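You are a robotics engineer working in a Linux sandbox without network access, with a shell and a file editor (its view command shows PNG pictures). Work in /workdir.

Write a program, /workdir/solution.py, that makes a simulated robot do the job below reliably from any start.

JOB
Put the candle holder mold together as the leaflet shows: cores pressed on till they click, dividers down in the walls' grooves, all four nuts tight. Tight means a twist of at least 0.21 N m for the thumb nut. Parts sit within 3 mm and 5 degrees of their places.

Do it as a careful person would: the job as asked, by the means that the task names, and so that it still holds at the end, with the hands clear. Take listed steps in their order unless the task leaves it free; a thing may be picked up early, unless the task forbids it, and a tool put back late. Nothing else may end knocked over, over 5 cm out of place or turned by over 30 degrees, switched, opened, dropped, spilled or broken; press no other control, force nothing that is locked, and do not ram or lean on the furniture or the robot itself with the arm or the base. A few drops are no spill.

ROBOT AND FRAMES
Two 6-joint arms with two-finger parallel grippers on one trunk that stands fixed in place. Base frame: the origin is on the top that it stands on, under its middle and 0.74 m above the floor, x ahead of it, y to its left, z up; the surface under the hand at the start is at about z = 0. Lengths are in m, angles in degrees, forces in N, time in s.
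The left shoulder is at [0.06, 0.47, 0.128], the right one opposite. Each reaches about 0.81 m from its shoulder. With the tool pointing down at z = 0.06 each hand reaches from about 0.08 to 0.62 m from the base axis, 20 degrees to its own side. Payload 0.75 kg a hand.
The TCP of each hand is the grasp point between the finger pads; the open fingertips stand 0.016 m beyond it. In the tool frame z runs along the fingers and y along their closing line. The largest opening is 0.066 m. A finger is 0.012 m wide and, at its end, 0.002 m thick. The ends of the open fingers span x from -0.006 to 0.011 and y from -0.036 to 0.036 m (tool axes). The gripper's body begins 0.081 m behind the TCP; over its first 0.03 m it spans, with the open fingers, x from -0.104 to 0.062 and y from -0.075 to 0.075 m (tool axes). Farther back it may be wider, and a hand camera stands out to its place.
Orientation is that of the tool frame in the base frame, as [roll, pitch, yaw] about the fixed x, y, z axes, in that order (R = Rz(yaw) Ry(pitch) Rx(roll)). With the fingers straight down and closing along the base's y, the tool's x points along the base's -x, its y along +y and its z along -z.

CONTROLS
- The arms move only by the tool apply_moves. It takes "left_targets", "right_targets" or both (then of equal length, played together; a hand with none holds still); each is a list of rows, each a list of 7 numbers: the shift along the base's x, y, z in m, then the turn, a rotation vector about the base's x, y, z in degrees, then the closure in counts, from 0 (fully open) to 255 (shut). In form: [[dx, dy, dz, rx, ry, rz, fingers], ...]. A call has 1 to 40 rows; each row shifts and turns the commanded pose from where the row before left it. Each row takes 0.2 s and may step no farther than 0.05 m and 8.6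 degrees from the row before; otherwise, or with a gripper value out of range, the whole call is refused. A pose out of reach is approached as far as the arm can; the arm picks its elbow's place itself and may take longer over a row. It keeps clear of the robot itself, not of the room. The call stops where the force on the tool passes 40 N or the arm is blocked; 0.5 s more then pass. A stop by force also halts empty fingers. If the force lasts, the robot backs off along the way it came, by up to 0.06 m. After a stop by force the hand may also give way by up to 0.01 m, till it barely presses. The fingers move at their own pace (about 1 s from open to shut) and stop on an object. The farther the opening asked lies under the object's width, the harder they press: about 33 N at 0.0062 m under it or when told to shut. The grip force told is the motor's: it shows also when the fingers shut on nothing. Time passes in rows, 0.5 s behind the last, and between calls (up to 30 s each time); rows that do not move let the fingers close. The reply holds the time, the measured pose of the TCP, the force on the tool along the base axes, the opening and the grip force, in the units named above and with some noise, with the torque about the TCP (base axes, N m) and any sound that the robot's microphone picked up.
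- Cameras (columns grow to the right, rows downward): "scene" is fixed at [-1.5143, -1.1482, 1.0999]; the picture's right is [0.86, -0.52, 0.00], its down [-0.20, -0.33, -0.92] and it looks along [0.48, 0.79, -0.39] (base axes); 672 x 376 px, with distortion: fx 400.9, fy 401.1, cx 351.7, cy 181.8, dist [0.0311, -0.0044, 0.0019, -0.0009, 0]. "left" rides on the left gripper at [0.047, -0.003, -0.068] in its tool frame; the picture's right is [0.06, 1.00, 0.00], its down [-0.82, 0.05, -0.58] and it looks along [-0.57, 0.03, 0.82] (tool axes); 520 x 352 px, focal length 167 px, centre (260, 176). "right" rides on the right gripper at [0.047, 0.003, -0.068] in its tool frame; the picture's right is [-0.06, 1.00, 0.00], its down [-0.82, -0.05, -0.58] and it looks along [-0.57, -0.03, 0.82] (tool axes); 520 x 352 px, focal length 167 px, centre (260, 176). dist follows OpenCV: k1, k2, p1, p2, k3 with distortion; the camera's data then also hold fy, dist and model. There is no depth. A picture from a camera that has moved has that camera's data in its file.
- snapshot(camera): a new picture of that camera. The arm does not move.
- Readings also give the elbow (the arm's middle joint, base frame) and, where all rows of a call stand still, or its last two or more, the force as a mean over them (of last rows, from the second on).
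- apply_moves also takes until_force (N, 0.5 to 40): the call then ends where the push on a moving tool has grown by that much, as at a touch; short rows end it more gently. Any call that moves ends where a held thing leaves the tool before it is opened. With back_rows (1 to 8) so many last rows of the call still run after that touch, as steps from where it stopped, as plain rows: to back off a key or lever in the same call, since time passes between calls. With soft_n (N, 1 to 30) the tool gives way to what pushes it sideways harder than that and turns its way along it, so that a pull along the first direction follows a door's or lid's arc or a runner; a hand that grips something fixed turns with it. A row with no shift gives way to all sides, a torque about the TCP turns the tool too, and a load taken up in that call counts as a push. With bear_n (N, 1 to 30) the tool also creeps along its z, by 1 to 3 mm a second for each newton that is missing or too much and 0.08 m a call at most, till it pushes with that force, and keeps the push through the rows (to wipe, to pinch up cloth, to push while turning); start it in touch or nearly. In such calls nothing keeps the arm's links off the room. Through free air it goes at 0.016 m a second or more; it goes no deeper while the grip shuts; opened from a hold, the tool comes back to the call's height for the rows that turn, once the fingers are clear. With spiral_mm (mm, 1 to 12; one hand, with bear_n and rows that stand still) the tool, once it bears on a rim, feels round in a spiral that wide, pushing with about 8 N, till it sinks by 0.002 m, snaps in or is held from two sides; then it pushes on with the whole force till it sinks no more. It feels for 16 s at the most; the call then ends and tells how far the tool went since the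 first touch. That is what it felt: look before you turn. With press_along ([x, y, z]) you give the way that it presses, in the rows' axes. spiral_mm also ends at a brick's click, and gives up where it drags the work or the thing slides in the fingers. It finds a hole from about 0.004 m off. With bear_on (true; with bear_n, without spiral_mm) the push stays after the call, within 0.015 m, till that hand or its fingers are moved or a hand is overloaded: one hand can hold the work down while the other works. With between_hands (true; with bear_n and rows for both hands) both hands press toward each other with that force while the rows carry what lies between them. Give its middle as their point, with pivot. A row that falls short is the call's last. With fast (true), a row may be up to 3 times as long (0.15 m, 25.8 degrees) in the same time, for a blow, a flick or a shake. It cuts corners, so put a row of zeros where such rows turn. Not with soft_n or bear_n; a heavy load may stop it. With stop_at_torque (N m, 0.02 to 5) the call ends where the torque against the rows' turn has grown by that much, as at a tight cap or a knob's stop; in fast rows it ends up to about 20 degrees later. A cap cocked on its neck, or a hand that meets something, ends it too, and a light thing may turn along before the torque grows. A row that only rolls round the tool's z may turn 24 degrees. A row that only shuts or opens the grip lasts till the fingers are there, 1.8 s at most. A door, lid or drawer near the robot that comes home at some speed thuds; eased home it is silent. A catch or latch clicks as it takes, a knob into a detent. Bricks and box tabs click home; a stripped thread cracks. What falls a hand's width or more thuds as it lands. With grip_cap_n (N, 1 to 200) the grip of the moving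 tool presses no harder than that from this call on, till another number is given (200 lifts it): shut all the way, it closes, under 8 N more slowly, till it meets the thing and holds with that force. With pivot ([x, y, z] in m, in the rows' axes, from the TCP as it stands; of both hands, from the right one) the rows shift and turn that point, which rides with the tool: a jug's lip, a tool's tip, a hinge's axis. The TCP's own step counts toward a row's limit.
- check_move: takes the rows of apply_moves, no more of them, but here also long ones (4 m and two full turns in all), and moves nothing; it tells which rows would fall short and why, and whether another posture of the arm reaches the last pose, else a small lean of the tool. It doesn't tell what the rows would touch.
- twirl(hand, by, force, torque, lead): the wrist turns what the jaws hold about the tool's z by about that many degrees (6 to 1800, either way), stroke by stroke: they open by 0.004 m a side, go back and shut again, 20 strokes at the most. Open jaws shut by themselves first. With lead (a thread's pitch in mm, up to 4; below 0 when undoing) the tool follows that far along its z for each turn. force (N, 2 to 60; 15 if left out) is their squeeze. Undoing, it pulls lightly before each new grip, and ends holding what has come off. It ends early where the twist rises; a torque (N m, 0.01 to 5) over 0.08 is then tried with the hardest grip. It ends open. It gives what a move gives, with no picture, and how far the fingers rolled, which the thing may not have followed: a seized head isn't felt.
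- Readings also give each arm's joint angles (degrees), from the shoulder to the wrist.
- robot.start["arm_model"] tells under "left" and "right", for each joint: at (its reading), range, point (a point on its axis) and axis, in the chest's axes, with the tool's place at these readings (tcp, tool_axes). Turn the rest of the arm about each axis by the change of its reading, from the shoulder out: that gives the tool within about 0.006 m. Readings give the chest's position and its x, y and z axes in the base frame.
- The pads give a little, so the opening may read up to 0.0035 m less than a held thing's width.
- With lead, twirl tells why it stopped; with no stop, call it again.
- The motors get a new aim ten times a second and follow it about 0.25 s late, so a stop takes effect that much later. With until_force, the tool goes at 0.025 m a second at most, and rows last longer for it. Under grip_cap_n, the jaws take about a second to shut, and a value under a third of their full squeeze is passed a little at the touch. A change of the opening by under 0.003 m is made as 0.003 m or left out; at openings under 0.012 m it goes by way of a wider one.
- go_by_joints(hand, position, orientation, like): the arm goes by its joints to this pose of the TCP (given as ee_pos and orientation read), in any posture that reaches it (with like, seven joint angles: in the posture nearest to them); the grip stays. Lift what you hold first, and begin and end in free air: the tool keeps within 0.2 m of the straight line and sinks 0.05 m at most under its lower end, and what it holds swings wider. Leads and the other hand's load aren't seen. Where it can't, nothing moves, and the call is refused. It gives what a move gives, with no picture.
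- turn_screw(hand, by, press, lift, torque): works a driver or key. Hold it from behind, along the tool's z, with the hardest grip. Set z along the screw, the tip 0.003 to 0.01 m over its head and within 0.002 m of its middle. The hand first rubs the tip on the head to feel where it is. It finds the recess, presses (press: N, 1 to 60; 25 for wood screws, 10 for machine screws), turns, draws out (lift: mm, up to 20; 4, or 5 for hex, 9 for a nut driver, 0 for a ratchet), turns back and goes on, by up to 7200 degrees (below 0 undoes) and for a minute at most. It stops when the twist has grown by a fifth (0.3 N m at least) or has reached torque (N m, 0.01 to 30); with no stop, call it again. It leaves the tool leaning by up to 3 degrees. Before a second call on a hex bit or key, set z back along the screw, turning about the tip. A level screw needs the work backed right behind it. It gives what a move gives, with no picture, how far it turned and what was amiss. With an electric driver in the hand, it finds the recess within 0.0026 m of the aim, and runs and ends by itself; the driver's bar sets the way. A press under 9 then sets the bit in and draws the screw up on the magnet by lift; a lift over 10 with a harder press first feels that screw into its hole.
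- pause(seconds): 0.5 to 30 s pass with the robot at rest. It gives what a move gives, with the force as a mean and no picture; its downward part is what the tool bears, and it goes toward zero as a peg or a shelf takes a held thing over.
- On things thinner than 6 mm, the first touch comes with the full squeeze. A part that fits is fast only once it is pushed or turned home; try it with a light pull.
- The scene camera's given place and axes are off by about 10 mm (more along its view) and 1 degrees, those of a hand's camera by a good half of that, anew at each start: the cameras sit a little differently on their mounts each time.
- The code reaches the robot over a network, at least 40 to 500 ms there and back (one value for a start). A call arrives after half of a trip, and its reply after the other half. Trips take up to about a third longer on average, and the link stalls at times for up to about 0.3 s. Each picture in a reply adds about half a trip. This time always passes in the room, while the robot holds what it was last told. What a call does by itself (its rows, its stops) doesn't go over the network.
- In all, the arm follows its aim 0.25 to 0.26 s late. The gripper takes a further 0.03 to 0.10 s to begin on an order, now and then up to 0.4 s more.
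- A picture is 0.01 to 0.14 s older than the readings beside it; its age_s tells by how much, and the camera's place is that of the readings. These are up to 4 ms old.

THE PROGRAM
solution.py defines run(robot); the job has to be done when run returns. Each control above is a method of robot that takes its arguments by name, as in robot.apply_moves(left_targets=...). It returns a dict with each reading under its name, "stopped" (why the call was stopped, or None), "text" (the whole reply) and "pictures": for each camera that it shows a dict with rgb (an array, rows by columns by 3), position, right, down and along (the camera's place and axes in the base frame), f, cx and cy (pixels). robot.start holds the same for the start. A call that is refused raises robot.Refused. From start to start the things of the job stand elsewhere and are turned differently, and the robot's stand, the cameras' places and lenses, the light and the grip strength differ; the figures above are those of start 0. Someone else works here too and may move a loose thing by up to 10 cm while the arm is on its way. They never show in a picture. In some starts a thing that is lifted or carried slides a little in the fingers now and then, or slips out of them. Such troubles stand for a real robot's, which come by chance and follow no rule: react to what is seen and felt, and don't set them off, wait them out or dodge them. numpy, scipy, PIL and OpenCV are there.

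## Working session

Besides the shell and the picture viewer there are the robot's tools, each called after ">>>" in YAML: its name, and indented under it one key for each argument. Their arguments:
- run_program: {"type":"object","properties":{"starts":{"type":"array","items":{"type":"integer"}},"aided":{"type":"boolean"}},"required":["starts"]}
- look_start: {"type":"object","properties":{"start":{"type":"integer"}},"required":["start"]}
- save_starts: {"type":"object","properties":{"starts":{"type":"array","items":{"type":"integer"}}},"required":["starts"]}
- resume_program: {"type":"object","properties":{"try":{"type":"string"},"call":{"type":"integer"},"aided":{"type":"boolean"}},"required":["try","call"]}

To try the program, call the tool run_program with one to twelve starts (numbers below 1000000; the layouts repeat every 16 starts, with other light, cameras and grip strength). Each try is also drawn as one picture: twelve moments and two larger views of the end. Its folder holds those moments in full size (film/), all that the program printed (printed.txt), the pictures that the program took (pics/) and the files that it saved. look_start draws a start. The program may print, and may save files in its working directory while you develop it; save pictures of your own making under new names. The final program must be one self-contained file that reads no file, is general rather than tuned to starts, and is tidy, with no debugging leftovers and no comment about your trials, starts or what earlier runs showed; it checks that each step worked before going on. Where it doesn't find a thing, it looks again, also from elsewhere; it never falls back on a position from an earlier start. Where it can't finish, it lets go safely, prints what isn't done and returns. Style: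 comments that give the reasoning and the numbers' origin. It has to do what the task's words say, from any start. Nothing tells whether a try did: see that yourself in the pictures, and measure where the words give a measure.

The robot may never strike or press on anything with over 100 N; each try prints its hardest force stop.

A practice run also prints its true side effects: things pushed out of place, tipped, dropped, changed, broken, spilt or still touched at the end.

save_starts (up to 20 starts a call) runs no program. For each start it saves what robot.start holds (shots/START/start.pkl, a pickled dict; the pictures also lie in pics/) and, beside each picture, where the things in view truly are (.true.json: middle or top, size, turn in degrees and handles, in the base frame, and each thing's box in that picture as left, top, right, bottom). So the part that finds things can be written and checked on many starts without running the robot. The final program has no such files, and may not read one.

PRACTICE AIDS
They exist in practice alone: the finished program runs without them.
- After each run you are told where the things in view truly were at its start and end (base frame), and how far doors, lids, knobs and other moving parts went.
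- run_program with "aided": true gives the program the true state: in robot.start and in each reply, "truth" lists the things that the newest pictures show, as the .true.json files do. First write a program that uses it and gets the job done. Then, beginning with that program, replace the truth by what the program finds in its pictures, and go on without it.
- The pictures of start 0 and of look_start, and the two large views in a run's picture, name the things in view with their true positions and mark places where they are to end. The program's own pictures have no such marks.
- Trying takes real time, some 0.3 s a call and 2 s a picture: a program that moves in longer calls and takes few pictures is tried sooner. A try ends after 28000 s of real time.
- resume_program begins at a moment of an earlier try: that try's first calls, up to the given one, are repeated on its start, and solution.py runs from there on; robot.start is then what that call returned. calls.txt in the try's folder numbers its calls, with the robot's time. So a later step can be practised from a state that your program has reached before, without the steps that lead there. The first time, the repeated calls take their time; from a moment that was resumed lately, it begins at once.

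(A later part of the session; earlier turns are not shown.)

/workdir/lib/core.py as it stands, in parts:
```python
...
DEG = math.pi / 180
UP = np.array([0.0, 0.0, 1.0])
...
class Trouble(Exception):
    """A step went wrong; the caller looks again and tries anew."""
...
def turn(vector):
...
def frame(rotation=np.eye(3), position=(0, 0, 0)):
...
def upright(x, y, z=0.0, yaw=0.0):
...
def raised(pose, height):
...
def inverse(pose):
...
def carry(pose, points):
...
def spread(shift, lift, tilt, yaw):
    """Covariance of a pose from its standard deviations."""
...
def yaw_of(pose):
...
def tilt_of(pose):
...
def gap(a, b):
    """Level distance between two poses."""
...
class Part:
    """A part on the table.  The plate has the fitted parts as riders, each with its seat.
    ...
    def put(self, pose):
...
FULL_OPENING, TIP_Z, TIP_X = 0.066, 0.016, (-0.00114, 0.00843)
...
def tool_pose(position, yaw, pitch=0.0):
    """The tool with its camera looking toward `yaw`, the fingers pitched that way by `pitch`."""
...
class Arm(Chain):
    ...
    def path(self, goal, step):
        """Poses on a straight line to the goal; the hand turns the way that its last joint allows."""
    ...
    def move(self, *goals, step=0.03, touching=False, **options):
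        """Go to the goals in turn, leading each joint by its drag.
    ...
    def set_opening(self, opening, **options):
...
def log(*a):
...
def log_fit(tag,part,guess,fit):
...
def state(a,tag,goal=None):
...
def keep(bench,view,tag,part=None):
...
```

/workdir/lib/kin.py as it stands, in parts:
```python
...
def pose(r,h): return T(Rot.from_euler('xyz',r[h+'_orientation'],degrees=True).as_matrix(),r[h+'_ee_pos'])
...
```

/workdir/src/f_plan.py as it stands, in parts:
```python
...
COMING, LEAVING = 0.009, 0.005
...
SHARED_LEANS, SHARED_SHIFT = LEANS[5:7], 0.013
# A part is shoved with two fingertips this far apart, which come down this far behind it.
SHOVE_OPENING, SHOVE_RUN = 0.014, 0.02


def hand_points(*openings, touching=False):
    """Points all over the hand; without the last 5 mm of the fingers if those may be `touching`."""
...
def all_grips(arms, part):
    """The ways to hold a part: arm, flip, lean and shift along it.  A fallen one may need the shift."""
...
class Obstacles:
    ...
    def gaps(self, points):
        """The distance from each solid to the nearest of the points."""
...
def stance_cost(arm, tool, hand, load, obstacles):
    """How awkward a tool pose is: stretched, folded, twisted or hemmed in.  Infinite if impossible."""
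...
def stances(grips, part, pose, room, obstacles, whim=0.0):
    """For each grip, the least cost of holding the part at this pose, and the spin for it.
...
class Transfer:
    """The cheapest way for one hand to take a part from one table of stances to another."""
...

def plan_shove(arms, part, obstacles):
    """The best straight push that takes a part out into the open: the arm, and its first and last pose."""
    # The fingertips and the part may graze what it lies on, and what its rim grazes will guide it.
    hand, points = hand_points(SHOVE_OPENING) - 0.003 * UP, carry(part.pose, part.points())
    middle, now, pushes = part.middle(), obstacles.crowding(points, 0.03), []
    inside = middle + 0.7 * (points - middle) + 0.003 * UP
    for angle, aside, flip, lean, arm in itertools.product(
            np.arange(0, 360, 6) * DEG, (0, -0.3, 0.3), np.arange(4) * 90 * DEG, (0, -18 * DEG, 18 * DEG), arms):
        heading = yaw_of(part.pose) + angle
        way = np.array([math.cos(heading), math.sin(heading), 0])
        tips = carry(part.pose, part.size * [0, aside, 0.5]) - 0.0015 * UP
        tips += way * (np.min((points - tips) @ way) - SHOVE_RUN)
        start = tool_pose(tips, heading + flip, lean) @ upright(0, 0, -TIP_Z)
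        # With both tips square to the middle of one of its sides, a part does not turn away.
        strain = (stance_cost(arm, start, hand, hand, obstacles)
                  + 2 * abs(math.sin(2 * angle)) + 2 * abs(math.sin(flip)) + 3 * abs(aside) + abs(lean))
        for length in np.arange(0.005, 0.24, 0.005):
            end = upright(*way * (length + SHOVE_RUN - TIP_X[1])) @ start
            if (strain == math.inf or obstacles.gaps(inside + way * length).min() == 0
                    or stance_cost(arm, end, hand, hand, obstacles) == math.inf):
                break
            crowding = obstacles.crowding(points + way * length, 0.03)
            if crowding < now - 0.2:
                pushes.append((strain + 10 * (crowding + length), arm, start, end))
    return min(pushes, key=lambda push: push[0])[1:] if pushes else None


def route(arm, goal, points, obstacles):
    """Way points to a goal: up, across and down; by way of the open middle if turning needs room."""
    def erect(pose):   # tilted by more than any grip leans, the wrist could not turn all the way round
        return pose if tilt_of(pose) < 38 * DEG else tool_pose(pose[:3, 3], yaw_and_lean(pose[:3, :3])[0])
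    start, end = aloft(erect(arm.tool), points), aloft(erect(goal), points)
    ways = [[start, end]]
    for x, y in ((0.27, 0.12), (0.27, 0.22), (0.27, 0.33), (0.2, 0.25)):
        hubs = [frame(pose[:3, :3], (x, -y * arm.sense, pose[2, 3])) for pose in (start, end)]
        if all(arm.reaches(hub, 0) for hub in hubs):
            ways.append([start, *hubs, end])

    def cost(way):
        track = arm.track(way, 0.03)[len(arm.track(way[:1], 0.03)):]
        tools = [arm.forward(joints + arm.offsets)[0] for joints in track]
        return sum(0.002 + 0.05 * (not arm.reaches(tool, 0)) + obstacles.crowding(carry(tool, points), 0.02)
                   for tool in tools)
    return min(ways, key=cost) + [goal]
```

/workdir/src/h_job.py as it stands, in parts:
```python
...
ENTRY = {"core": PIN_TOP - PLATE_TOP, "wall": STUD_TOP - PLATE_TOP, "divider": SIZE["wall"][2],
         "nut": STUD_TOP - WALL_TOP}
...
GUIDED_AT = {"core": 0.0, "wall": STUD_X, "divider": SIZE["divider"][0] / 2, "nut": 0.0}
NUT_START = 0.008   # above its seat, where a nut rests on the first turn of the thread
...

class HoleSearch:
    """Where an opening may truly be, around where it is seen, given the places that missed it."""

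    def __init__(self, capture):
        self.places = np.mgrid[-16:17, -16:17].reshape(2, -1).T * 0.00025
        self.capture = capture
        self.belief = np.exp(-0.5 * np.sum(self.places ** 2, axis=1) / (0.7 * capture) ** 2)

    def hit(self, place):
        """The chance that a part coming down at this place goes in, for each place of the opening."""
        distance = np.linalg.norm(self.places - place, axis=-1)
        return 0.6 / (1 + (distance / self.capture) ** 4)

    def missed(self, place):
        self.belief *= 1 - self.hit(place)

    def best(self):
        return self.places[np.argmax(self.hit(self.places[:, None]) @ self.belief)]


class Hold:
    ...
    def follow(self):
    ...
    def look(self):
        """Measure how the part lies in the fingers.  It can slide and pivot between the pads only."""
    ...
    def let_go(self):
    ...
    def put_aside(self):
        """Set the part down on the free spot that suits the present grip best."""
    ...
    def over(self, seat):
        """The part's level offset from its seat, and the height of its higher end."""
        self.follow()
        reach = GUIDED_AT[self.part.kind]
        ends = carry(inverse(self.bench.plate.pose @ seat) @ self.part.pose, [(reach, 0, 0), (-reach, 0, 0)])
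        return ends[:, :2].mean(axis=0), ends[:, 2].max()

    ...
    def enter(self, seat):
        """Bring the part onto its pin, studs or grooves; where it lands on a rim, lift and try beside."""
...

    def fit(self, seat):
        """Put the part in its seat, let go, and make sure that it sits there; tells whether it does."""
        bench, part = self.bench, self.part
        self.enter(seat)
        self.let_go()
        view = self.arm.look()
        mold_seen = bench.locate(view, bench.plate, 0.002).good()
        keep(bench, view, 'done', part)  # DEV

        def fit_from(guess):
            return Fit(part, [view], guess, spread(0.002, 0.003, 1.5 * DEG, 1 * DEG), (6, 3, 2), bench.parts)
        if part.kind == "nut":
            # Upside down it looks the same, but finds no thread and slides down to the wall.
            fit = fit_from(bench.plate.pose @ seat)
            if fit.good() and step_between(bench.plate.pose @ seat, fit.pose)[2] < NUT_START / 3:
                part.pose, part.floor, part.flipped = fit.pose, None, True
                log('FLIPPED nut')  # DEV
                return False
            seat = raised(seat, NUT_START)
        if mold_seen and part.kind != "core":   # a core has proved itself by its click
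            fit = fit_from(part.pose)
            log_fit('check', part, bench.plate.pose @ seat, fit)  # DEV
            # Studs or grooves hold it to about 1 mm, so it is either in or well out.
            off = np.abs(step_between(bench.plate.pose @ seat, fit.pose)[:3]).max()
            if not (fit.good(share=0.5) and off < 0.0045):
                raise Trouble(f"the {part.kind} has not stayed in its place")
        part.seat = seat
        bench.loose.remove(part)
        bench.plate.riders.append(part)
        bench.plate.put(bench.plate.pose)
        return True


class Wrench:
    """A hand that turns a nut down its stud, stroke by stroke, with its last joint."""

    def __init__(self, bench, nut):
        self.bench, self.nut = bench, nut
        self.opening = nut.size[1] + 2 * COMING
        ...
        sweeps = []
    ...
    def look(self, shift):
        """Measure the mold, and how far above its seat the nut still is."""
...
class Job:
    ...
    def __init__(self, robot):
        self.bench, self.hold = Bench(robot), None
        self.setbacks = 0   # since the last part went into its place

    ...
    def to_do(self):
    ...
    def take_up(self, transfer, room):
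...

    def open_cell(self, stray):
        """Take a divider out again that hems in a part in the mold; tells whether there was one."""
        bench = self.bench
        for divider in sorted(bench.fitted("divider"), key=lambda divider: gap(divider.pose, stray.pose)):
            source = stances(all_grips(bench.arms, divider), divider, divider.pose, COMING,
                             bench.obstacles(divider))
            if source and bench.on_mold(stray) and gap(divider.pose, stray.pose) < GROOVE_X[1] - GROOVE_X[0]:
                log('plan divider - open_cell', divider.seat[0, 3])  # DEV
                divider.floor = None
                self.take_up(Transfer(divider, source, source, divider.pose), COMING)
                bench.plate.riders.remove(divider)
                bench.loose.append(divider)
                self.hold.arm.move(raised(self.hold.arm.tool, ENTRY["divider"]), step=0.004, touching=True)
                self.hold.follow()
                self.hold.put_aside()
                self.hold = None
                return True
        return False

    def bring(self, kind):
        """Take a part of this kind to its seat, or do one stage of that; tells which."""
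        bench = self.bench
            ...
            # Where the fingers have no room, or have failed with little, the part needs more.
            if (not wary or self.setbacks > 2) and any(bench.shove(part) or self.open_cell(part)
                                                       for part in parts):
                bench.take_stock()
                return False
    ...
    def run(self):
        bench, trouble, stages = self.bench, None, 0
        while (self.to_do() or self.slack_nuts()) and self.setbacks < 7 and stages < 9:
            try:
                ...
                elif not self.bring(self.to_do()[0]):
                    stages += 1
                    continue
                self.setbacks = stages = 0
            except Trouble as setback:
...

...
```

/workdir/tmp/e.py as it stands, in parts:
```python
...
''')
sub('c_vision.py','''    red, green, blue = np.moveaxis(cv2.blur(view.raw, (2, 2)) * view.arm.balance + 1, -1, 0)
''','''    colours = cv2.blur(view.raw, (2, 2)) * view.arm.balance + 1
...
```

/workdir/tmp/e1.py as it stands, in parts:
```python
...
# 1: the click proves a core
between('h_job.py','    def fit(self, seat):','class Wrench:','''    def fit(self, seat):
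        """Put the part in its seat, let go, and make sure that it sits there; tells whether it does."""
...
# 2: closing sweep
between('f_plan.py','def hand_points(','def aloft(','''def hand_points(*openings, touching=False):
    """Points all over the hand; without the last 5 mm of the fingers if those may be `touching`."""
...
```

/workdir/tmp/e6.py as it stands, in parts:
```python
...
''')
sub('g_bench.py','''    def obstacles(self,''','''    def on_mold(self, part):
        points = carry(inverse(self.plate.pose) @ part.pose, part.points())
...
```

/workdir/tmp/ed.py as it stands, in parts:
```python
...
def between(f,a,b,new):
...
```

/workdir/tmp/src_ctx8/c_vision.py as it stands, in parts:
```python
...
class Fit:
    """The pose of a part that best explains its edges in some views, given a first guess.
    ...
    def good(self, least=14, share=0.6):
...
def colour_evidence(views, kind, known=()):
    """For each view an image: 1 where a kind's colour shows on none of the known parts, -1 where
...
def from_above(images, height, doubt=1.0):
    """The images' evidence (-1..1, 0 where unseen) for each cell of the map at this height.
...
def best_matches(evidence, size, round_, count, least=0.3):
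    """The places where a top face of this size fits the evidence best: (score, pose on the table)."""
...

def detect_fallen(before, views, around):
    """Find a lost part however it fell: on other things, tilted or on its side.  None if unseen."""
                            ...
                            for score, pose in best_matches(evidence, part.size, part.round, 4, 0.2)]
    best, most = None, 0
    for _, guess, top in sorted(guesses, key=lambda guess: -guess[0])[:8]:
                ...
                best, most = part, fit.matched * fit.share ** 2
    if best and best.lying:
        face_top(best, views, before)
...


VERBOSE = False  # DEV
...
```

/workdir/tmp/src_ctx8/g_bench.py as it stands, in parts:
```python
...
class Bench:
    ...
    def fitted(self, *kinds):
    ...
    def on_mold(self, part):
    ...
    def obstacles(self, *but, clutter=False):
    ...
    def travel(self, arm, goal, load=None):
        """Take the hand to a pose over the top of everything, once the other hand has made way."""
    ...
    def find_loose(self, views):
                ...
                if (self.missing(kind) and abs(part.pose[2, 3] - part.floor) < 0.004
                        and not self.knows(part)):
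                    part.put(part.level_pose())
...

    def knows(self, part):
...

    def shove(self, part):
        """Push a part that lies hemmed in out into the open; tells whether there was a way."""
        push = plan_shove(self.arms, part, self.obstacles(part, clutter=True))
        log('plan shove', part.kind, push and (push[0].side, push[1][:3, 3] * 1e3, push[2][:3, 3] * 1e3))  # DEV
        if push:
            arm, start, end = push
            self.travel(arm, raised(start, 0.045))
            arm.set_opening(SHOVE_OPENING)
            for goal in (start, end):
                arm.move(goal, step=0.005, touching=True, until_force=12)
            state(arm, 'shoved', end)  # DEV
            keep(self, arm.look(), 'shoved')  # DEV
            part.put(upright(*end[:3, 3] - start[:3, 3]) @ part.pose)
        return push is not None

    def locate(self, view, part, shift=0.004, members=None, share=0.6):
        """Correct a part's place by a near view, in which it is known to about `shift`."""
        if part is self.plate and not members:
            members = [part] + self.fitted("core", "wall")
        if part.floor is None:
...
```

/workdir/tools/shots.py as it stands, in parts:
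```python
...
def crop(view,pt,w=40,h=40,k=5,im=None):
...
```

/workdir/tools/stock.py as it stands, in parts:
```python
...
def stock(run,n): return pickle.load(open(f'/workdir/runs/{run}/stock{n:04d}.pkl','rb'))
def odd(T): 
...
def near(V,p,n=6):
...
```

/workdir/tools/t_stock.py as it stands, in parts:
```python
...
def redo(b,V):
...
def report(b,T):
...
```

```bash
cd /workdir; grep -E "^\[(210|366|449|769)\]" runs/027_start73/log.txt | sed -E 's/ +/ /g' | cut -c1-130; grep -E "^\[293\]" runs/030_start85/log.txt | sed -E 's/ +/ /g' | cut -c1-130;  python3 tools/mont.py tmp/m.png 0.6 2 runs/027_start73/v0210_done.jpg runs/027_start73/v0366_done.jpg
```

```text
[210] locate plate [-0.21 -0.11 0.89] [-0.43 0.06 -0.12] 139/150 sd [0.09 0.07 0.11] 
[210] check divider [0.23 0.2 6.32] [-0.62 1.59 0.04] 58/60 sd [1. 0.78 1.1 ] 
[210] est-truth (rel plate) [-3.06 -0.64 2.7 ] tilt 0 plate [0.319, -0.002, 0.038] -84.0
[210] TROUBLE the divider has not stayed in its place
[366] locate plate [-0.33 -0.25 1.01] [-0.36 0.07 0.02] 160/191 sd [0.08 0.06 0.1 ] 
[366] check divider [0.44 0.86 5.77] [ 0.09 1.14 -0.06] 57/58 sd [0.97 0.89 1.06] 
[366] est-truth (rel plate) [-2.23 -0.12 1.14] tilt 0 plate [0.319, -0.002, 0.038] -84.0
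[366] TROUBLE the divider has not stayed in its place
[449] locate plate [-0.07 0.88 1.08] [ 0.7 -0.04 -0.04] 174/184 sd [0.08 0.06 0.1 ] 
[449] check divider [-2.46 0.1 7.17] [ 1.15 2.66 -0.18] 55/60 sd [0.98 0.8 1.06] 
[449] est-truth (rel plate) [ 1.56 -1.27 1.69] tilt 1 plate [0.319, -0.003, 0.038] -84.0
[449] TROUBLE the divider has not stayed in its place
[769] locate plate [-0.42 -0.27 1.05] [-0.45 0.13 -0.02] 162/178 sd [0.08 0.07 0.09] 
[769] check divider [-1.39 0.62 7.19] [ 0.4 2.49 -0.27] 58/60 sd [1. 0.76 1.09] 
[769] est-truth (rel plate) [-1.2 0.11 1.23] tilt 0 plate [0.328, -0.028, 0.038] -88.0
[769] TROUBLE the divider has not stayed in its place
[293] locate plate [-0.01 0.72 0.51] [ 0.88 -0.19 -0.01] 258/317 sd [0.05 0.07 0.1 ] 
[293] check divider [-2.23 -0.49 5.48] [ 0.83 1.6 -0.98] 41/57 sd [0.88 0.92 0.94] 
[293] est-truth (rel plate) [ 0.69 -1.58 3.52] tilt 0 plate [0.33, -0.009, 0.038] -91.0
[293] TROUBLE the divider has not stayed in its place
```

View /workdir/tmp/m.png

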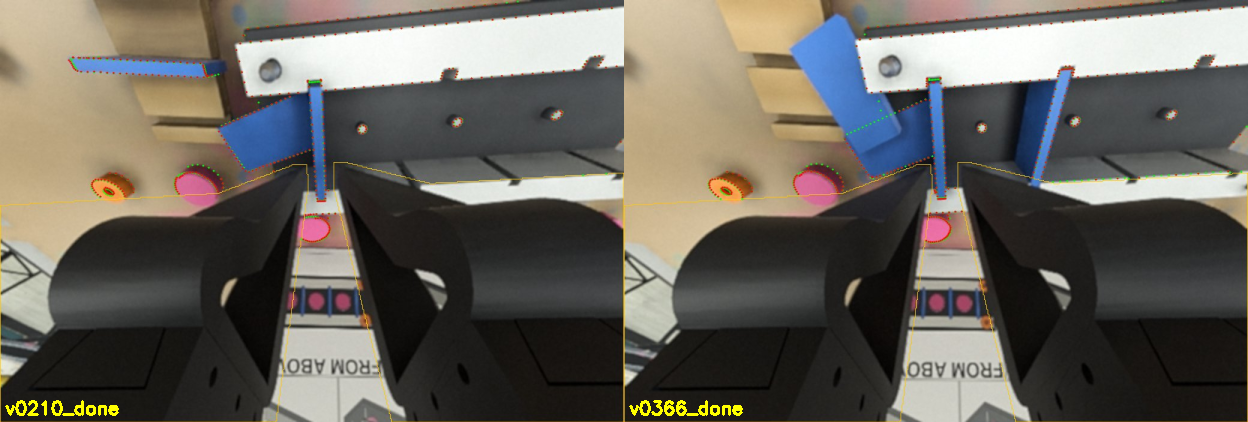

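```bash
cd /workdir; cat > tmp/e2.py <<'EOF'
import sys; sys.path.insert(0,'/workdir/tmp'); from ed import *
between('h_job.py','    def fit(self, seat):','class Wrench:','''    def fit(self, seat):
        """Put the part in its seat, let go, and make sure that it sits there; tells whether it does."""
        bench, part = self.bench, self.part
        self.enter(seat)
        self.let_go()
        view = self.arm.look()
        mold_seen = bench.locate(view, bench.plate, 0.002).good()
        seat = raised(seat, NUT_START * (part.kind == "nut"))
        part.put(bench.plate.pose @ seat)
        keep(bench, view, 'done', part)  # DEV
        if mold_seen and part.kind != "core":   # a core has proved itself by its click
            # Studs or grooves hold it to about 1 mm, so only its height is in question.
            fit = Fit(part, [view], part.pose, spread(0.001, 0.004, 1.5 * DEG, 1 * DEG), (8, 5, 3, 2), bench.loose)
            log_fit('check', part, part.pose, fit)  # DEV
            height = guided_ends(part.kind, inverse(part.pose) @ fit.pose)[:, 2].max()
            if not (fit.good(share=0.5) and height < 0.0045):
                raise Trouble(f"the {part.kind} has not stayed in its place")
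            if part.kind == "nut" and height < -0.7 * NUT_START:
                # Upside down it looks the same, but finds no thread and slides down to the wall.
                part.pose, part.floor, part.flipped = fit.pose, None, True
                log('FLIPPED nut')  # DEV
                return False
        part.seat, part.floor = seat, None
        bench.loose.remove(part)
        bench.plate.riders.append(part)
        return True


''')
sub('h_job.py','''        reach = GUIDED_AT[self.part.kind]
        ends = carry(inverse(self.bench.plate.pose @ seat) @ self.part.pose, [(reach, 0, 0), (-reach, 0, 0)])
''','''        ends = guided_ends(self.part.kind, inverse(self.bench.plate.pose @ seat) @ self.part.pose)
''')
sub('h_job.py','''class HoleSearch:''','''def guided_ends(kind, pose):
    return carry(pose, np.outer((1, -1), (GUIDED_AT[kind], 0, 0)))


class HoleSearch:''')
between('h_job.py','    def open_cell(self, stray):','    def bring(self, kind):','''    def open_cell(self, stray):
        """Take out again the divider nearest to a part in the mold; tells whether there was one."""
        bench, shallow = self.bench, 0.01   # so much higher, the fingertips stay over a nut on a core
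        for divider in sorted(bench.fitted("divider"), key=lambda divider: gap(divider.pose, stray.pose)):
            source = stances(all_grips(bench.arms, divider), divider, raised(divider.pose, shallow), COMING,
                             bench.obstacles(divider))
            if source and bench.on_mold(stray):
                log('plan divider - open_cell', divider.seat[0, 3])  # DEV
                transfer = Transfer(divider, source, source, divider.pose)
                transfer.grip = raised(transfer.grip, shallow)
                self.take_up(transfer, COMING)
                bench.plate.riders.remove(divider)
                bench.loose.append(divider)
                transfer.arm.move(raised(transfer.arm.tool, ENTRY["divider"]), step=0.004, touching=True)
                self.hold.follow()
                self.hold.put_aside()
                self.hold = None
                return True
        return False

''')
sub('h_job.py','stages < 9','stages < 12')
sub('g_bench.py','''                        and not self.knows(part)):''','''                        and not self.knows(part) and not self.on_mold(part)):''')
between('f_plan.py','def plan_shove(','def route(','''def plan_shove(arms, part, obstacles, opening, level):
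    """The best straight push that takes a part out into the open: the arm, and its first and last pose.

    The fingertips are `opening` apart, and push a little under that share of the part's height."""
    # They and the part may graze what it lies on, and what its rim grazes will guide it.
    hand, points = hand_points(opening) - 0.003 * UP, carry(part.pose, part.points())
    middle, now, pushes = part.middle(), obstacles.crowding(points, 0.03), []
    inside = middle + 0.7 * (points - middle) + 0.003 * UP
    for angle, aside, flip, lean, arm in itertools.product(
            np.arange(0, 360, 6) * DEG, (0, -0.3, 0.3), np.arange(4) * 90 * DEG, (0, -18 * DEG, 18 * DEG), arms):
        heading = yaw_of(part.pose) + angle
        way = np.array([math.cos(heading), math.sin(heading), 0])
        tips = carry(part.pose, part.size * [0, aside, level]) - 0.003 * level * UP
        tips += way * (np.min((points - tips) @ way) - TIP_X[1] - SHOVE_RUN)
        start = tool_pose(tips, heading + flip, lean) @ upright(0, 0, -TIP_Z)
        # With the tips square to the middle of one of its sides, a part does not turn away.
        strain = (stance_cost(arm, start, hand, hand, obstacles)
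                  + 2 * abs(math.sin(2 * angle)) + 2 * abs(math.sin(flip)) + 3 * abs(aside) + abs(lean))
        for stroke in np.arange(0.005, 0.25, 0.005):
            end, slide = upright(*way * stroke) @ start, way * max(stroke - SHOVE_RUN, 0)
            if (strain == math.inf or slide.any() and obstacles.gaps(inside + slide).min() == 0
                    or stance_cost(arm, end, hand, hand, obstacles) == math.inf):
                break
            crowding = obstacles.crowding(points + slide, 0.03)
            if crowding < now - 0.2:
                pushes.append((strain + 10 * (crowding + stroke), arm, start, end))
    return min(pushes, key=lambda push: push[0])[1:] if pushes else None


''')
sub('f_plan.py','''# A part is shoved with two fingertips this far apart, which come down this far behind it.
SHOVE_OPENING, SHOVE_RUN = 0.014, 0.02
''','''SHOVE_RUN = 0.01   # how far behind a part the fingertips come down to shove it
''')
between('g_bench.py','    def shove(self, part):','    def locate(','''    def shove(self, part):
        """Push a part that lies hemmed in out into the open; tells whether there was a way."""
        # Two fingertips at half its height keep it straight.  Shut, they reach it over a wall's top.
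        for opening, level in ((0.014, 0.5), (0.0, 1.0)):
            push = plan_shove(self.arms, part, self.obstacles(part, clutter=True), opening, level)
            log('plan shove', part.kind, level, push and (push[0].side, push[1][:3, 3] * 1e3, push[2][:3, 3] * 1e3))  # DEV
            if push:
                arm, start, end = push
                self.travel(arm, raised(start, 0.045))
                arm.set_opening(opening)
                for goal in (start, end):
                    arm.move(goal, step=0.005, touching=True, until_force=12)
                state(arm, 'shoved', end)  # DEV
                keep(self, arm.look(), 'shoved')  # DEV
                part.put(upright(*end[:3, 3] - start[:3, 3]) @ part.pose)
                return True
        return False

''')
between('c_vision.py','    best, most = None, 0','    if best and best.lying:','''    # It may lean on something: a wheel or a flat part to either side, and a long one on either end.
    tilts = [(0, 0), (-30, 0), (30, 0)] + [(0, -25), (0, 25)] * (kind != "wall")
    starts = [Part(kind, top @ frame(turn([roll * DEG, pitch * DEG, 0])) @ upright(0, 0, -part.size[2]),
                   part.lying)
              for _, part, top in sorted(guesses, key=lambda guess: -guess[0])[:8] for roll, pitch in tilts]
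    best, most = None, 0
    for part in starts + [Part(kind, before.pose, before.lying)]:
        fit = Fit(part, views, part.pose, spread(0.01, 0.01, 10 * DEG, 5 * DEG), (8, 5, 3, 2), around)
        log('   fallen?', kind, part.lying, part.middle() * 1e3, round(tilt_of(part.pose) / DEG), '->', fit.pose[:3, 3] * 1e3, round(tilt_of(fit.pose) / DEG), fit.matched, round(fit.share, 2)) if VERBOSE else 0  # DEV
        part.pose, part.floor = fit.pose, None
        if (fit.good(40, 0.65) and fit.matched * fit.share ** 2 > most
                and all(np.linalg.norm(part.middle() - other.middle()) > 0.012
                        for other in around if other.kind == kind)):
            best, most = part, fit.matched * fit.share ** 2
''')
EOF
python3 tmp/e2.py; sh tools/build.sh; cat tools/stock.py tools/t_stock.py tools/t_next.py; ls runs/031_*/stock* | wc -l
```

```text
import sys,pickle,glob; sys.path.insert(0,'/workdir/tools')
from shots import *
def stocks(run):
    for f in sorted(glob.glob(f'/workdir/runs/{run}/stock*.pkl')):
        yield (int(f[-8:-4]),)+pickle.load(open(f,'rb'))
def stock(run,n): return pickle.load(open(f'/workdir/runs/{run}/stock{n:04d}.pkl','rb'))
def odd(T): 
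    o={}
    for t in T:
        k=dev.KIND.get(t['name'])
        if k and k!='plate' and t['tilt']>15: o[k,tuple(np.round(np.array(t['centre'])*100))]=t
    return list(o.values())
def near(V,p,n=6):
    ok=[]
    for v in V:
        L=c.carry(c.inverse(v.camera),[p]); u=v.project(L)
        if L[0,2]>.02 and v.shows(u)[0]: ok.append((np.linalg.norm(L),len(ok),v))
    return [v for _,_,v in sorted(ok)[:n]]
"""offline take_stock on saved stock pickles: t_stock.py RUN[:N]..."""
import sys,time; sys.path.insert(0,'/workdir/tools')
from stock import *
c.log=lambda *a:None; c.log_truth=lambda b:None
def mend(b):
    for p in b.parts+b.lost:
        p.__dict__.setdefault('flipped',False); p.__dict__.setdefault('round',p.kind in c.ROUND and not p.lying)
def redo(b,V):
    mend(b); arms={v.arm.side:v.arm for v in V}; b.arms=list(arms.values()); b.busy=None
    extra=[V[10:]]
    b.survey=lambda:list(V[:10]); b.park=lambda:None; b.look_around=lambda p:extra.pop() if extra else []
    b.take_stock(); return b
def report(b,T):
    out=[]; seen={}
    for t in T:
        k=dev.KIND.get(t['name'])
        if k and k!='plate': seen[k,tuple(np.round(np.array(t['centre'])*100))]=t
    for (k,_),t in seen.items():
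        P=[p for p in b.parts if p.kind==k]; d=min([np.linalg.norm(p.middle()-t['centre']) for p in P]+[9])
        if d>.013: out.append(f"UNSEEN {k} {t['centre']} tilt {t['tilt']}")
    for p in b.loose:
        TT=[t for (k,_),t in seen.items() if k==p.kind]; t=min(TT,key=lambda t:np.linalg.norm(p.middle()-t['centre'])) if TT else None
        if t and (p.floor is None or 15<t['tilt']<165): out.append(f"{p.kind} lying {p.lying} floor {p.floor} tilt {c.tilt_of(p.pose)/c.DEG:.0f}/{t['tilt']} err {((p.middle()-t['centre'])*1e3).round()}")
    return out
if __name__=='__main__':
    for a in sys.argv[1:]:
        run,_,only=a.partition(':')
        for n,b,V,T in stocks(run):
            if only and str(n) not in only.split(','): continue
            t=time.time()
            try: s=report(redo(b,V),T)
            except c.Trouble as e: s=str(e)
            print(run,n,len(V),s,f'{time.time()-t:.0f}s',flush=True)
"""what would the job do next after these stocks: t_next.py RUN:N..."""
import sys; sys.path.insert(0,'/workdir/tools')
from t_stock import *
from core import *
import os
class Stop(Exception): pass
def stop(*a,**k): raise Stop
for a in sys.argv[1:]:
    run,n=a.split(':'); n=max(k for k in [int(f[-8:-4]) for f in glob.glob(f'/workdir/runs/{run}/stock*.pkl')] if k<=int(n))
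    b,V,T=stock(run,n); redo(b,V); print(run,n,report(b,T))
    for arm in b.arms: arm.joints=arm.joints_for(park_pose(arm))
    c.log=lambda *a:print('    ',*a); b.travel=stop
    J=Job.__new__(Job); J.bench=b; J.setbacks=0; t=time.time()
    try: J.bring(next((p.kind for p in b.loose if p.floor is None),None) or J.to_do()[0])
    except Stop: pass
    except Trouble as e: print('    T',e)
    print('     %.0fs'%(time.time()-t)); c.log=lambda *a:None
81
```

```bash
cd /workdir; cat > tmp/e3.py <<'EOF'
import sys; sys.path.insert(0,'/workdir/tmp'); from ed import *
sub('h_job.py','(8, 5, 3, 2), bench.loose)','(8, 5, 3, 2))')
sub('h_job.py','height < -0.7 * NUT_START','height < -0.6 * NUT_START')
EOF
python3 tmp/e3.py; sh tools/build.sh
cat > tmp/p.py <<'EOF'
import re
s=open('/workdir/tools/t_next.py').read()
s=s.replace("J.bring(next((p.kind for p in b.loose if p.floor is None),None) or J.to_do()[0])","J.bring(J.to_do()[0])").replace("redo(b,V);","redo(b,V); [setattr(r,'floor',None) for r in b.plate.riders];")
open('/workdir/tools/t_next.py','w').write(s)
EOF
python3 tmp/p.py
(timeout 560 python3 tools/t_next.py 031_start92:312 031_start93:400 031_start93:453 031_start93:560 031_start94:288 031_start94:641 031_start95:505 > tmp/o1.txt 2>&1 &  timeout 560 python3 tools/t_next.py 031_start96:256 031_start97:238 031_start98:304 031_start99:238 031_start99:590 030_start89:445 030_start90:534 > tmp/o2.txt 2>&1; wait); cat tmp/o1.txt tmp/o2.txt | sed -E 's/ +/ /g; s/array//g' | cut -c1-170
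```

```text
031_start92 276 ['divider lying True floor None tilt 24/79 err [-2. 1. -0.]']
 plan shove divider 0.5 None
 plan shove divider 1.0 ('left', ([256.82, 133.92, 63.56]), ([267.44, 116.97, 63.56]))
 6s
031_start93 364 ['nut lying True floor None tilt 16/77 err [ 0. 2. -2.]']
 plan shove nut 0.5 None
 plan shove nut 1.0 ('right', ([ 146.59, -129.61, 73.7 ]), ([ 167.25, -101.36, 73.7 ]))
 9s
031_start93 416 ['nut lying True floor None tilt 19/77 err [ 0. 2. -1.]']
 plan shove nut 0.5 None
 plan shove nut 1.0 ('right', ([ 145.39, -128.65, 74.24]), ([182.24, -81.29, 74.24]))
 13s
031_start93 513 ['nut lying False floor None tilt 0/180 err [ 1. 1. -1.]', 'nut lying True floor None tilt 28/76 err [-0. 1. -2.]']
 plan shove nut 0.5 None
 plan shove nut 1.0 None
 plan divider - open_cell -0.0345
 6s
031_start94 252 ['UNSEEN divider [0.32, 0.035, 0.048] tilt 90']
 plan divider right direct 3.7 from [ 302.24 -256.11] to [34.5 0. ] lean 10 room 0.009
 0s
031_start94 605 ['nut lying True floor None tilt 8/83 err [-4. -1. 0.]']
 plan shove nut 0.5 None
 plan shove nut 1.0 ('left', ([291.83, 43.97, 76.22]), ([259.29, 56.85, 76.22]))
 21s
031_start95 469 ['nut lying True floor None tilt 10/78 err [-2. -1. 0.]']
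 plan shove nut 0.5 None
 plan shove nut 1.0 ('right', ([334.98, -89.45, 76.26]), ([336.56, -54.49, 76.26]))
 14s
031_start96 220 ['divider lying False floor None tilt 2/180 err [-1. -3. -2.]']
 plan shove divider 0.5 None
 plan shove divider 1.0 ('left', ([193.35, -58.42, 67.79]), ([135.22, 138.16, 67.79]))
 10s
031_start97 202 ['UNSEEN divider [0.302, -0.146, 0.068] tilt 29']
 plan divider right direct 3.2 from [ 253.94 -303.04] to [-34.5 0. ] lean 0 room 0.009
 0s
031_start98 304 ['divider lying True floor None tilt 3/90 err [ 6. -2. 2.]']
 plan shove divider 0.5 ('left', ([194.85, 43.01, 54.6 ]), ([220.4 , 200.95, 54.6 ]))
 7s
031_start99 238 ['divider lying True floor None tilt 1/90 err [2. 1. 1.]']
 plan shove divider 0.5 ('left', ([258.33, -42.29, 53.7 ]), ([238.63, 116.49, 53.7 ]))
 6s
031_start99 554 []
 plan shove nut 0.5 None
 plan shove nut 1.0 ('right', ([270.87, -93.11, 75.42]), ([264.37, -58.72, 75.42]))
 17s
030_start89 409 ['divider lying True floor None tilt 1/90 err [ 3. -1. 1.]']
 plan shove divider 0.5 ('right', ([324.15, -12.81, 53.68]), ([326.31, -32.7 , 53.68]))
 3s
030_start90 498 ['nut lying True floor None tilt 28/85 err [-1. 2. 0.]']
 plan shove nut 0.5 None
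 plan shove nut 1.0 ('left', ([279.01, 188.58, 74.62]), ([292.77, 156.4 , 74.62]))
 10s
```

```bash
cd /workdir; cat > tools/t_unseen.py <<'EOF'
import sys; sys.path.insert(0,'/workdir/tools')
from t_stock import *
ims=[]
for a in sys.argv[1:]:
    run,n=a.split(':'); b,V,T=stock(run,int(n)); c.VERBOSE=True; L=[]
    c.log=lambda *a:L.append(a) if a[0].strip()=='fallen?' else None
    redo(b,V); print(run,len(V),report(b,T))
    for l in sorted(L,key=lambda l:-l[-2]*l[-1]**2)[:4]: print(*l)
    t=[t for t in odd(T) if t['tilt']<170][0]
    row=[crop(v,t['centre'],110,110,2) for v in near(V,np.array(t['centre']),5)]
    ims.append(np.hstack(row+[0*row[0]]*(5-len(row))))
cv2.imwrite('/workdir/tmp/m.png',np.vstack(ims))
EOF
python3 tools/t_unseen.py 031_start94:252 031_start97:202 | sed -E 's/ +/ /g'
```

```text
031_start94 15 ['UNSEEN divider [0.32, 0.035, 0.048] tilt 90']
 fallen? divider True [316.58 41.13 53.28] 25 -> [316.77 35.24 45.25] 22 316 0.63
 fallen? divider True [314.66 40.68 53.4 ] 30 -> [316.77 35.24 45.24] 22 314 0.63
 fallen? divider True [316. 40. 53.] 0 -> [316.75 35.26 45.22] 22 311 0.62
 fallen? divider True [318.58 39.13 65.28] 25 -> [317.22 34.86 47.33] 23 271 0.54
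031_start97 15 ['UNSEEN divider [0.302, -0.146, 0.068] tilt 29']
 fallen? divider True [ 303.27 -133.93 65.28] 25 -> [ 301.51 -126.42 58.31] 38 204 0.37
 fallen? divider True [ 301.92 -132.5 65.4 ] 30 -> [ 301.46 -126.46 58.26] 37 194 0.35
 fallen? divider True [ 308.08 -133.5 41.4 ] 30 -> [ 307.28 -127.39 43.03] 37 169 0.36
 fallen? divider True [ 309.27 -131.93 41.28] 25 -> [ 307.5 -127.29 43.11] 37 164 0.36
```

View /workdir/tmp/m.png

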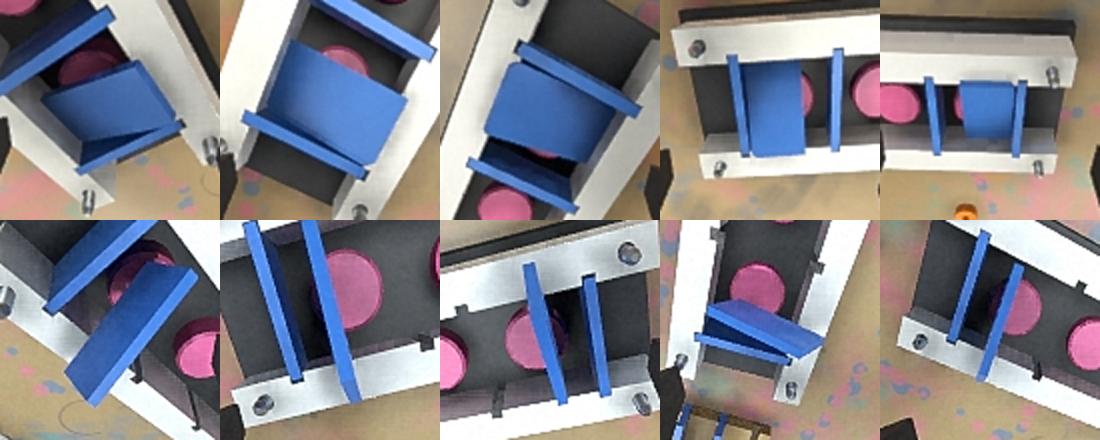

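```bash
cd /workdir; cat > tmp/e4.py <<'EOF'
import sys; sys.path.insert(0,'/workdir/tmp'); from ed import *
between('c_vision.py','def detect_fallen(','    best, most = None, 0','''def fallen_guesses(before, views, around):
    """Where a lost part might be by its colour: at any height, upright or lying, level or leaning."""
    images = colour_evidence(views, before.kind, around)
    layers = {top: from_above(images, top, 2) for top in np.arange(0.008, 0.095, 0.012)}
    for lying in (False, True):
        part = Part(before.kind, np.eye(4), lying)
        # It is likelier to lie near where it was lost than to be a far patch of its colour.
        tops = sorted(((gap(pose, before.pose) - score, raised(pose, top)) for top, evidence in layers.items()
                       if top > part.size[2] - 0.007
                       for score, pose in best_matches(evidence, part.size, part.round, 4, 0.1)),
                      key=lambda guess: guess[0])
        tilts = [(0, 0), (-30, 0), (30, 0)] + [(0, -25), (0, 25)] * (part.round or part.kind == "divider")
        for (_, top), tilt in itertools.product(tops[:5], np.radians(tilts)):
            yield Part(part.kind, top @ frame(turn([*tilt, 0])) @ upright(0, 0, -part.size[2]), lying)
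    yield Part(before.kind, before.pose, before.lying)


def detect_fallen(before, views, around):
    """Find a lost part however it fell: on other things, tilted or on its side.  None if unseen."""
''')
sub('c_vision.py','''    best, most = None, 0
    for part in starts + [Part(kind, before.pose, before.lying)]:''','''    kind, best, most = before.kind, None, 0
    for part in fallen_guesses(before, views, around):''')
sub('c_vision.py','fit.good(40, 0.65)','fit.good(40)')
sub('f_plan.py','- 0.003 * level * UP','- 0.0018 * UP')
sub('h_job.py','''            if (not wary or self.setbacks > 2) and any(bench.shove(part) or self.open_cell(part)
                                                       for part in parts):
''','''            remedies = (self.open_cell, bench.shove) if self.stages % 2 else (bench.shove, self.open_cell)
            if (not wary or self.setbacks > 2) and any(remedy(part) for remedy in remedies for part in parts):
''')
sub('h_job.py','''        self.setbacks = 0   # since the last part went into its place''','''        self.setbacks = self.stages = 0   # since the last part went into its place''')
sub('h_job.py','''        bench, trouble, stages = self.bench, None, 0''','''        bench, trouble = self.bench, None''')
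sub('h_job.py','and stages < 12','and self.stages < 12')
sub('h_job.py','                    stages += 1','                    self.stages += 1')
sub('h_job.py','self.setbacks = stages = 0','self.setbacks = self.stages = 0')
EOF
python3 tmp/e4.py; sh tools/build.sh; sed -i 's/J.setbacks=0;/J.setbacks=J.stages=0;/' tools/t_next.py; python3 tools/t_unseen.py 031_start94:252 031_start97:202 | sed -E 's/ +/ /g'; python3 tools/t_next.py 031_start94:252 031_start97:202 | sed -E 's/ +/ /g; s/array//g' | cut -c1-170
```

```text
031_start94 15 ['divider lying True floor None tilt 22/90 err [-4. -1. 0.]']
 fallen? divider True [316.58 41.13 53.28] 25 -> [316.77 35.24 45.25] 22 316 0.63
 fallen? divider True [314.66 40.68 53.4 ] 30 -> [316.77 35.24 45.24] 22 314 0.63
 fallen? divider False [325.44 33.72 61.87] 25 -> [321.47 31.81 26.65] 27 323 0.61
 fallen? divider True [316. 40. 53.] 0 -> [316.75 35.26 45.22] 22 311 0.62
031_start97 15 ['divider lying False floor None tilt 29/29 err [-4. 3. -0.]']
 fallen? divider False [ 300.45 -144. 73.87] 25 -> [ 307.18 -142.59 50.35] 29 445 0.78
 fallen? divider False [ 292. -144. 72.] 0 -> [ 302.54 -142.77 51.14] 18 274 0.5
 fallen? divider False [ 302. -158. 50.68] 30 -> [ 305.81 -164.59 17.24] 8 243 0.48
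 fallen? divider False [ 292. -154. 74.68] 30 -> [ 302.77 -153.1 51.32] 22 253 0.47
031_start94 252 ['divider lying True floor None tilt 22/90 err [-4. -1. 0.]']
 plan shove divider 0.5 None
 plan shove divider 1.0 ('left', ([357.64, -0.26, 63.96]), ([348.14, 11.35, 63.96]))
 4s
031_start97 202 ['divider lying False floor None tilt 29/29 err [-4. 3. -0.]']
 plan divider right direct 2.6 from [ 307.18 -142.59] to [-34.5 0. ] lean 0 room 0.009
 0s
```

```bash
cd /workdir; ls runs/02[178]_*/stock* runs/030_*/stock* | wc -l; mkdir -p tmp/frozen; cp lib/core.py tmp/frozen/; (nice python3 tools/t_stock.py $(ls runs | grep -E "^02[78]") > tmp/st1.txt 2>&1 &) ; sleep 2
```

```text
219
```

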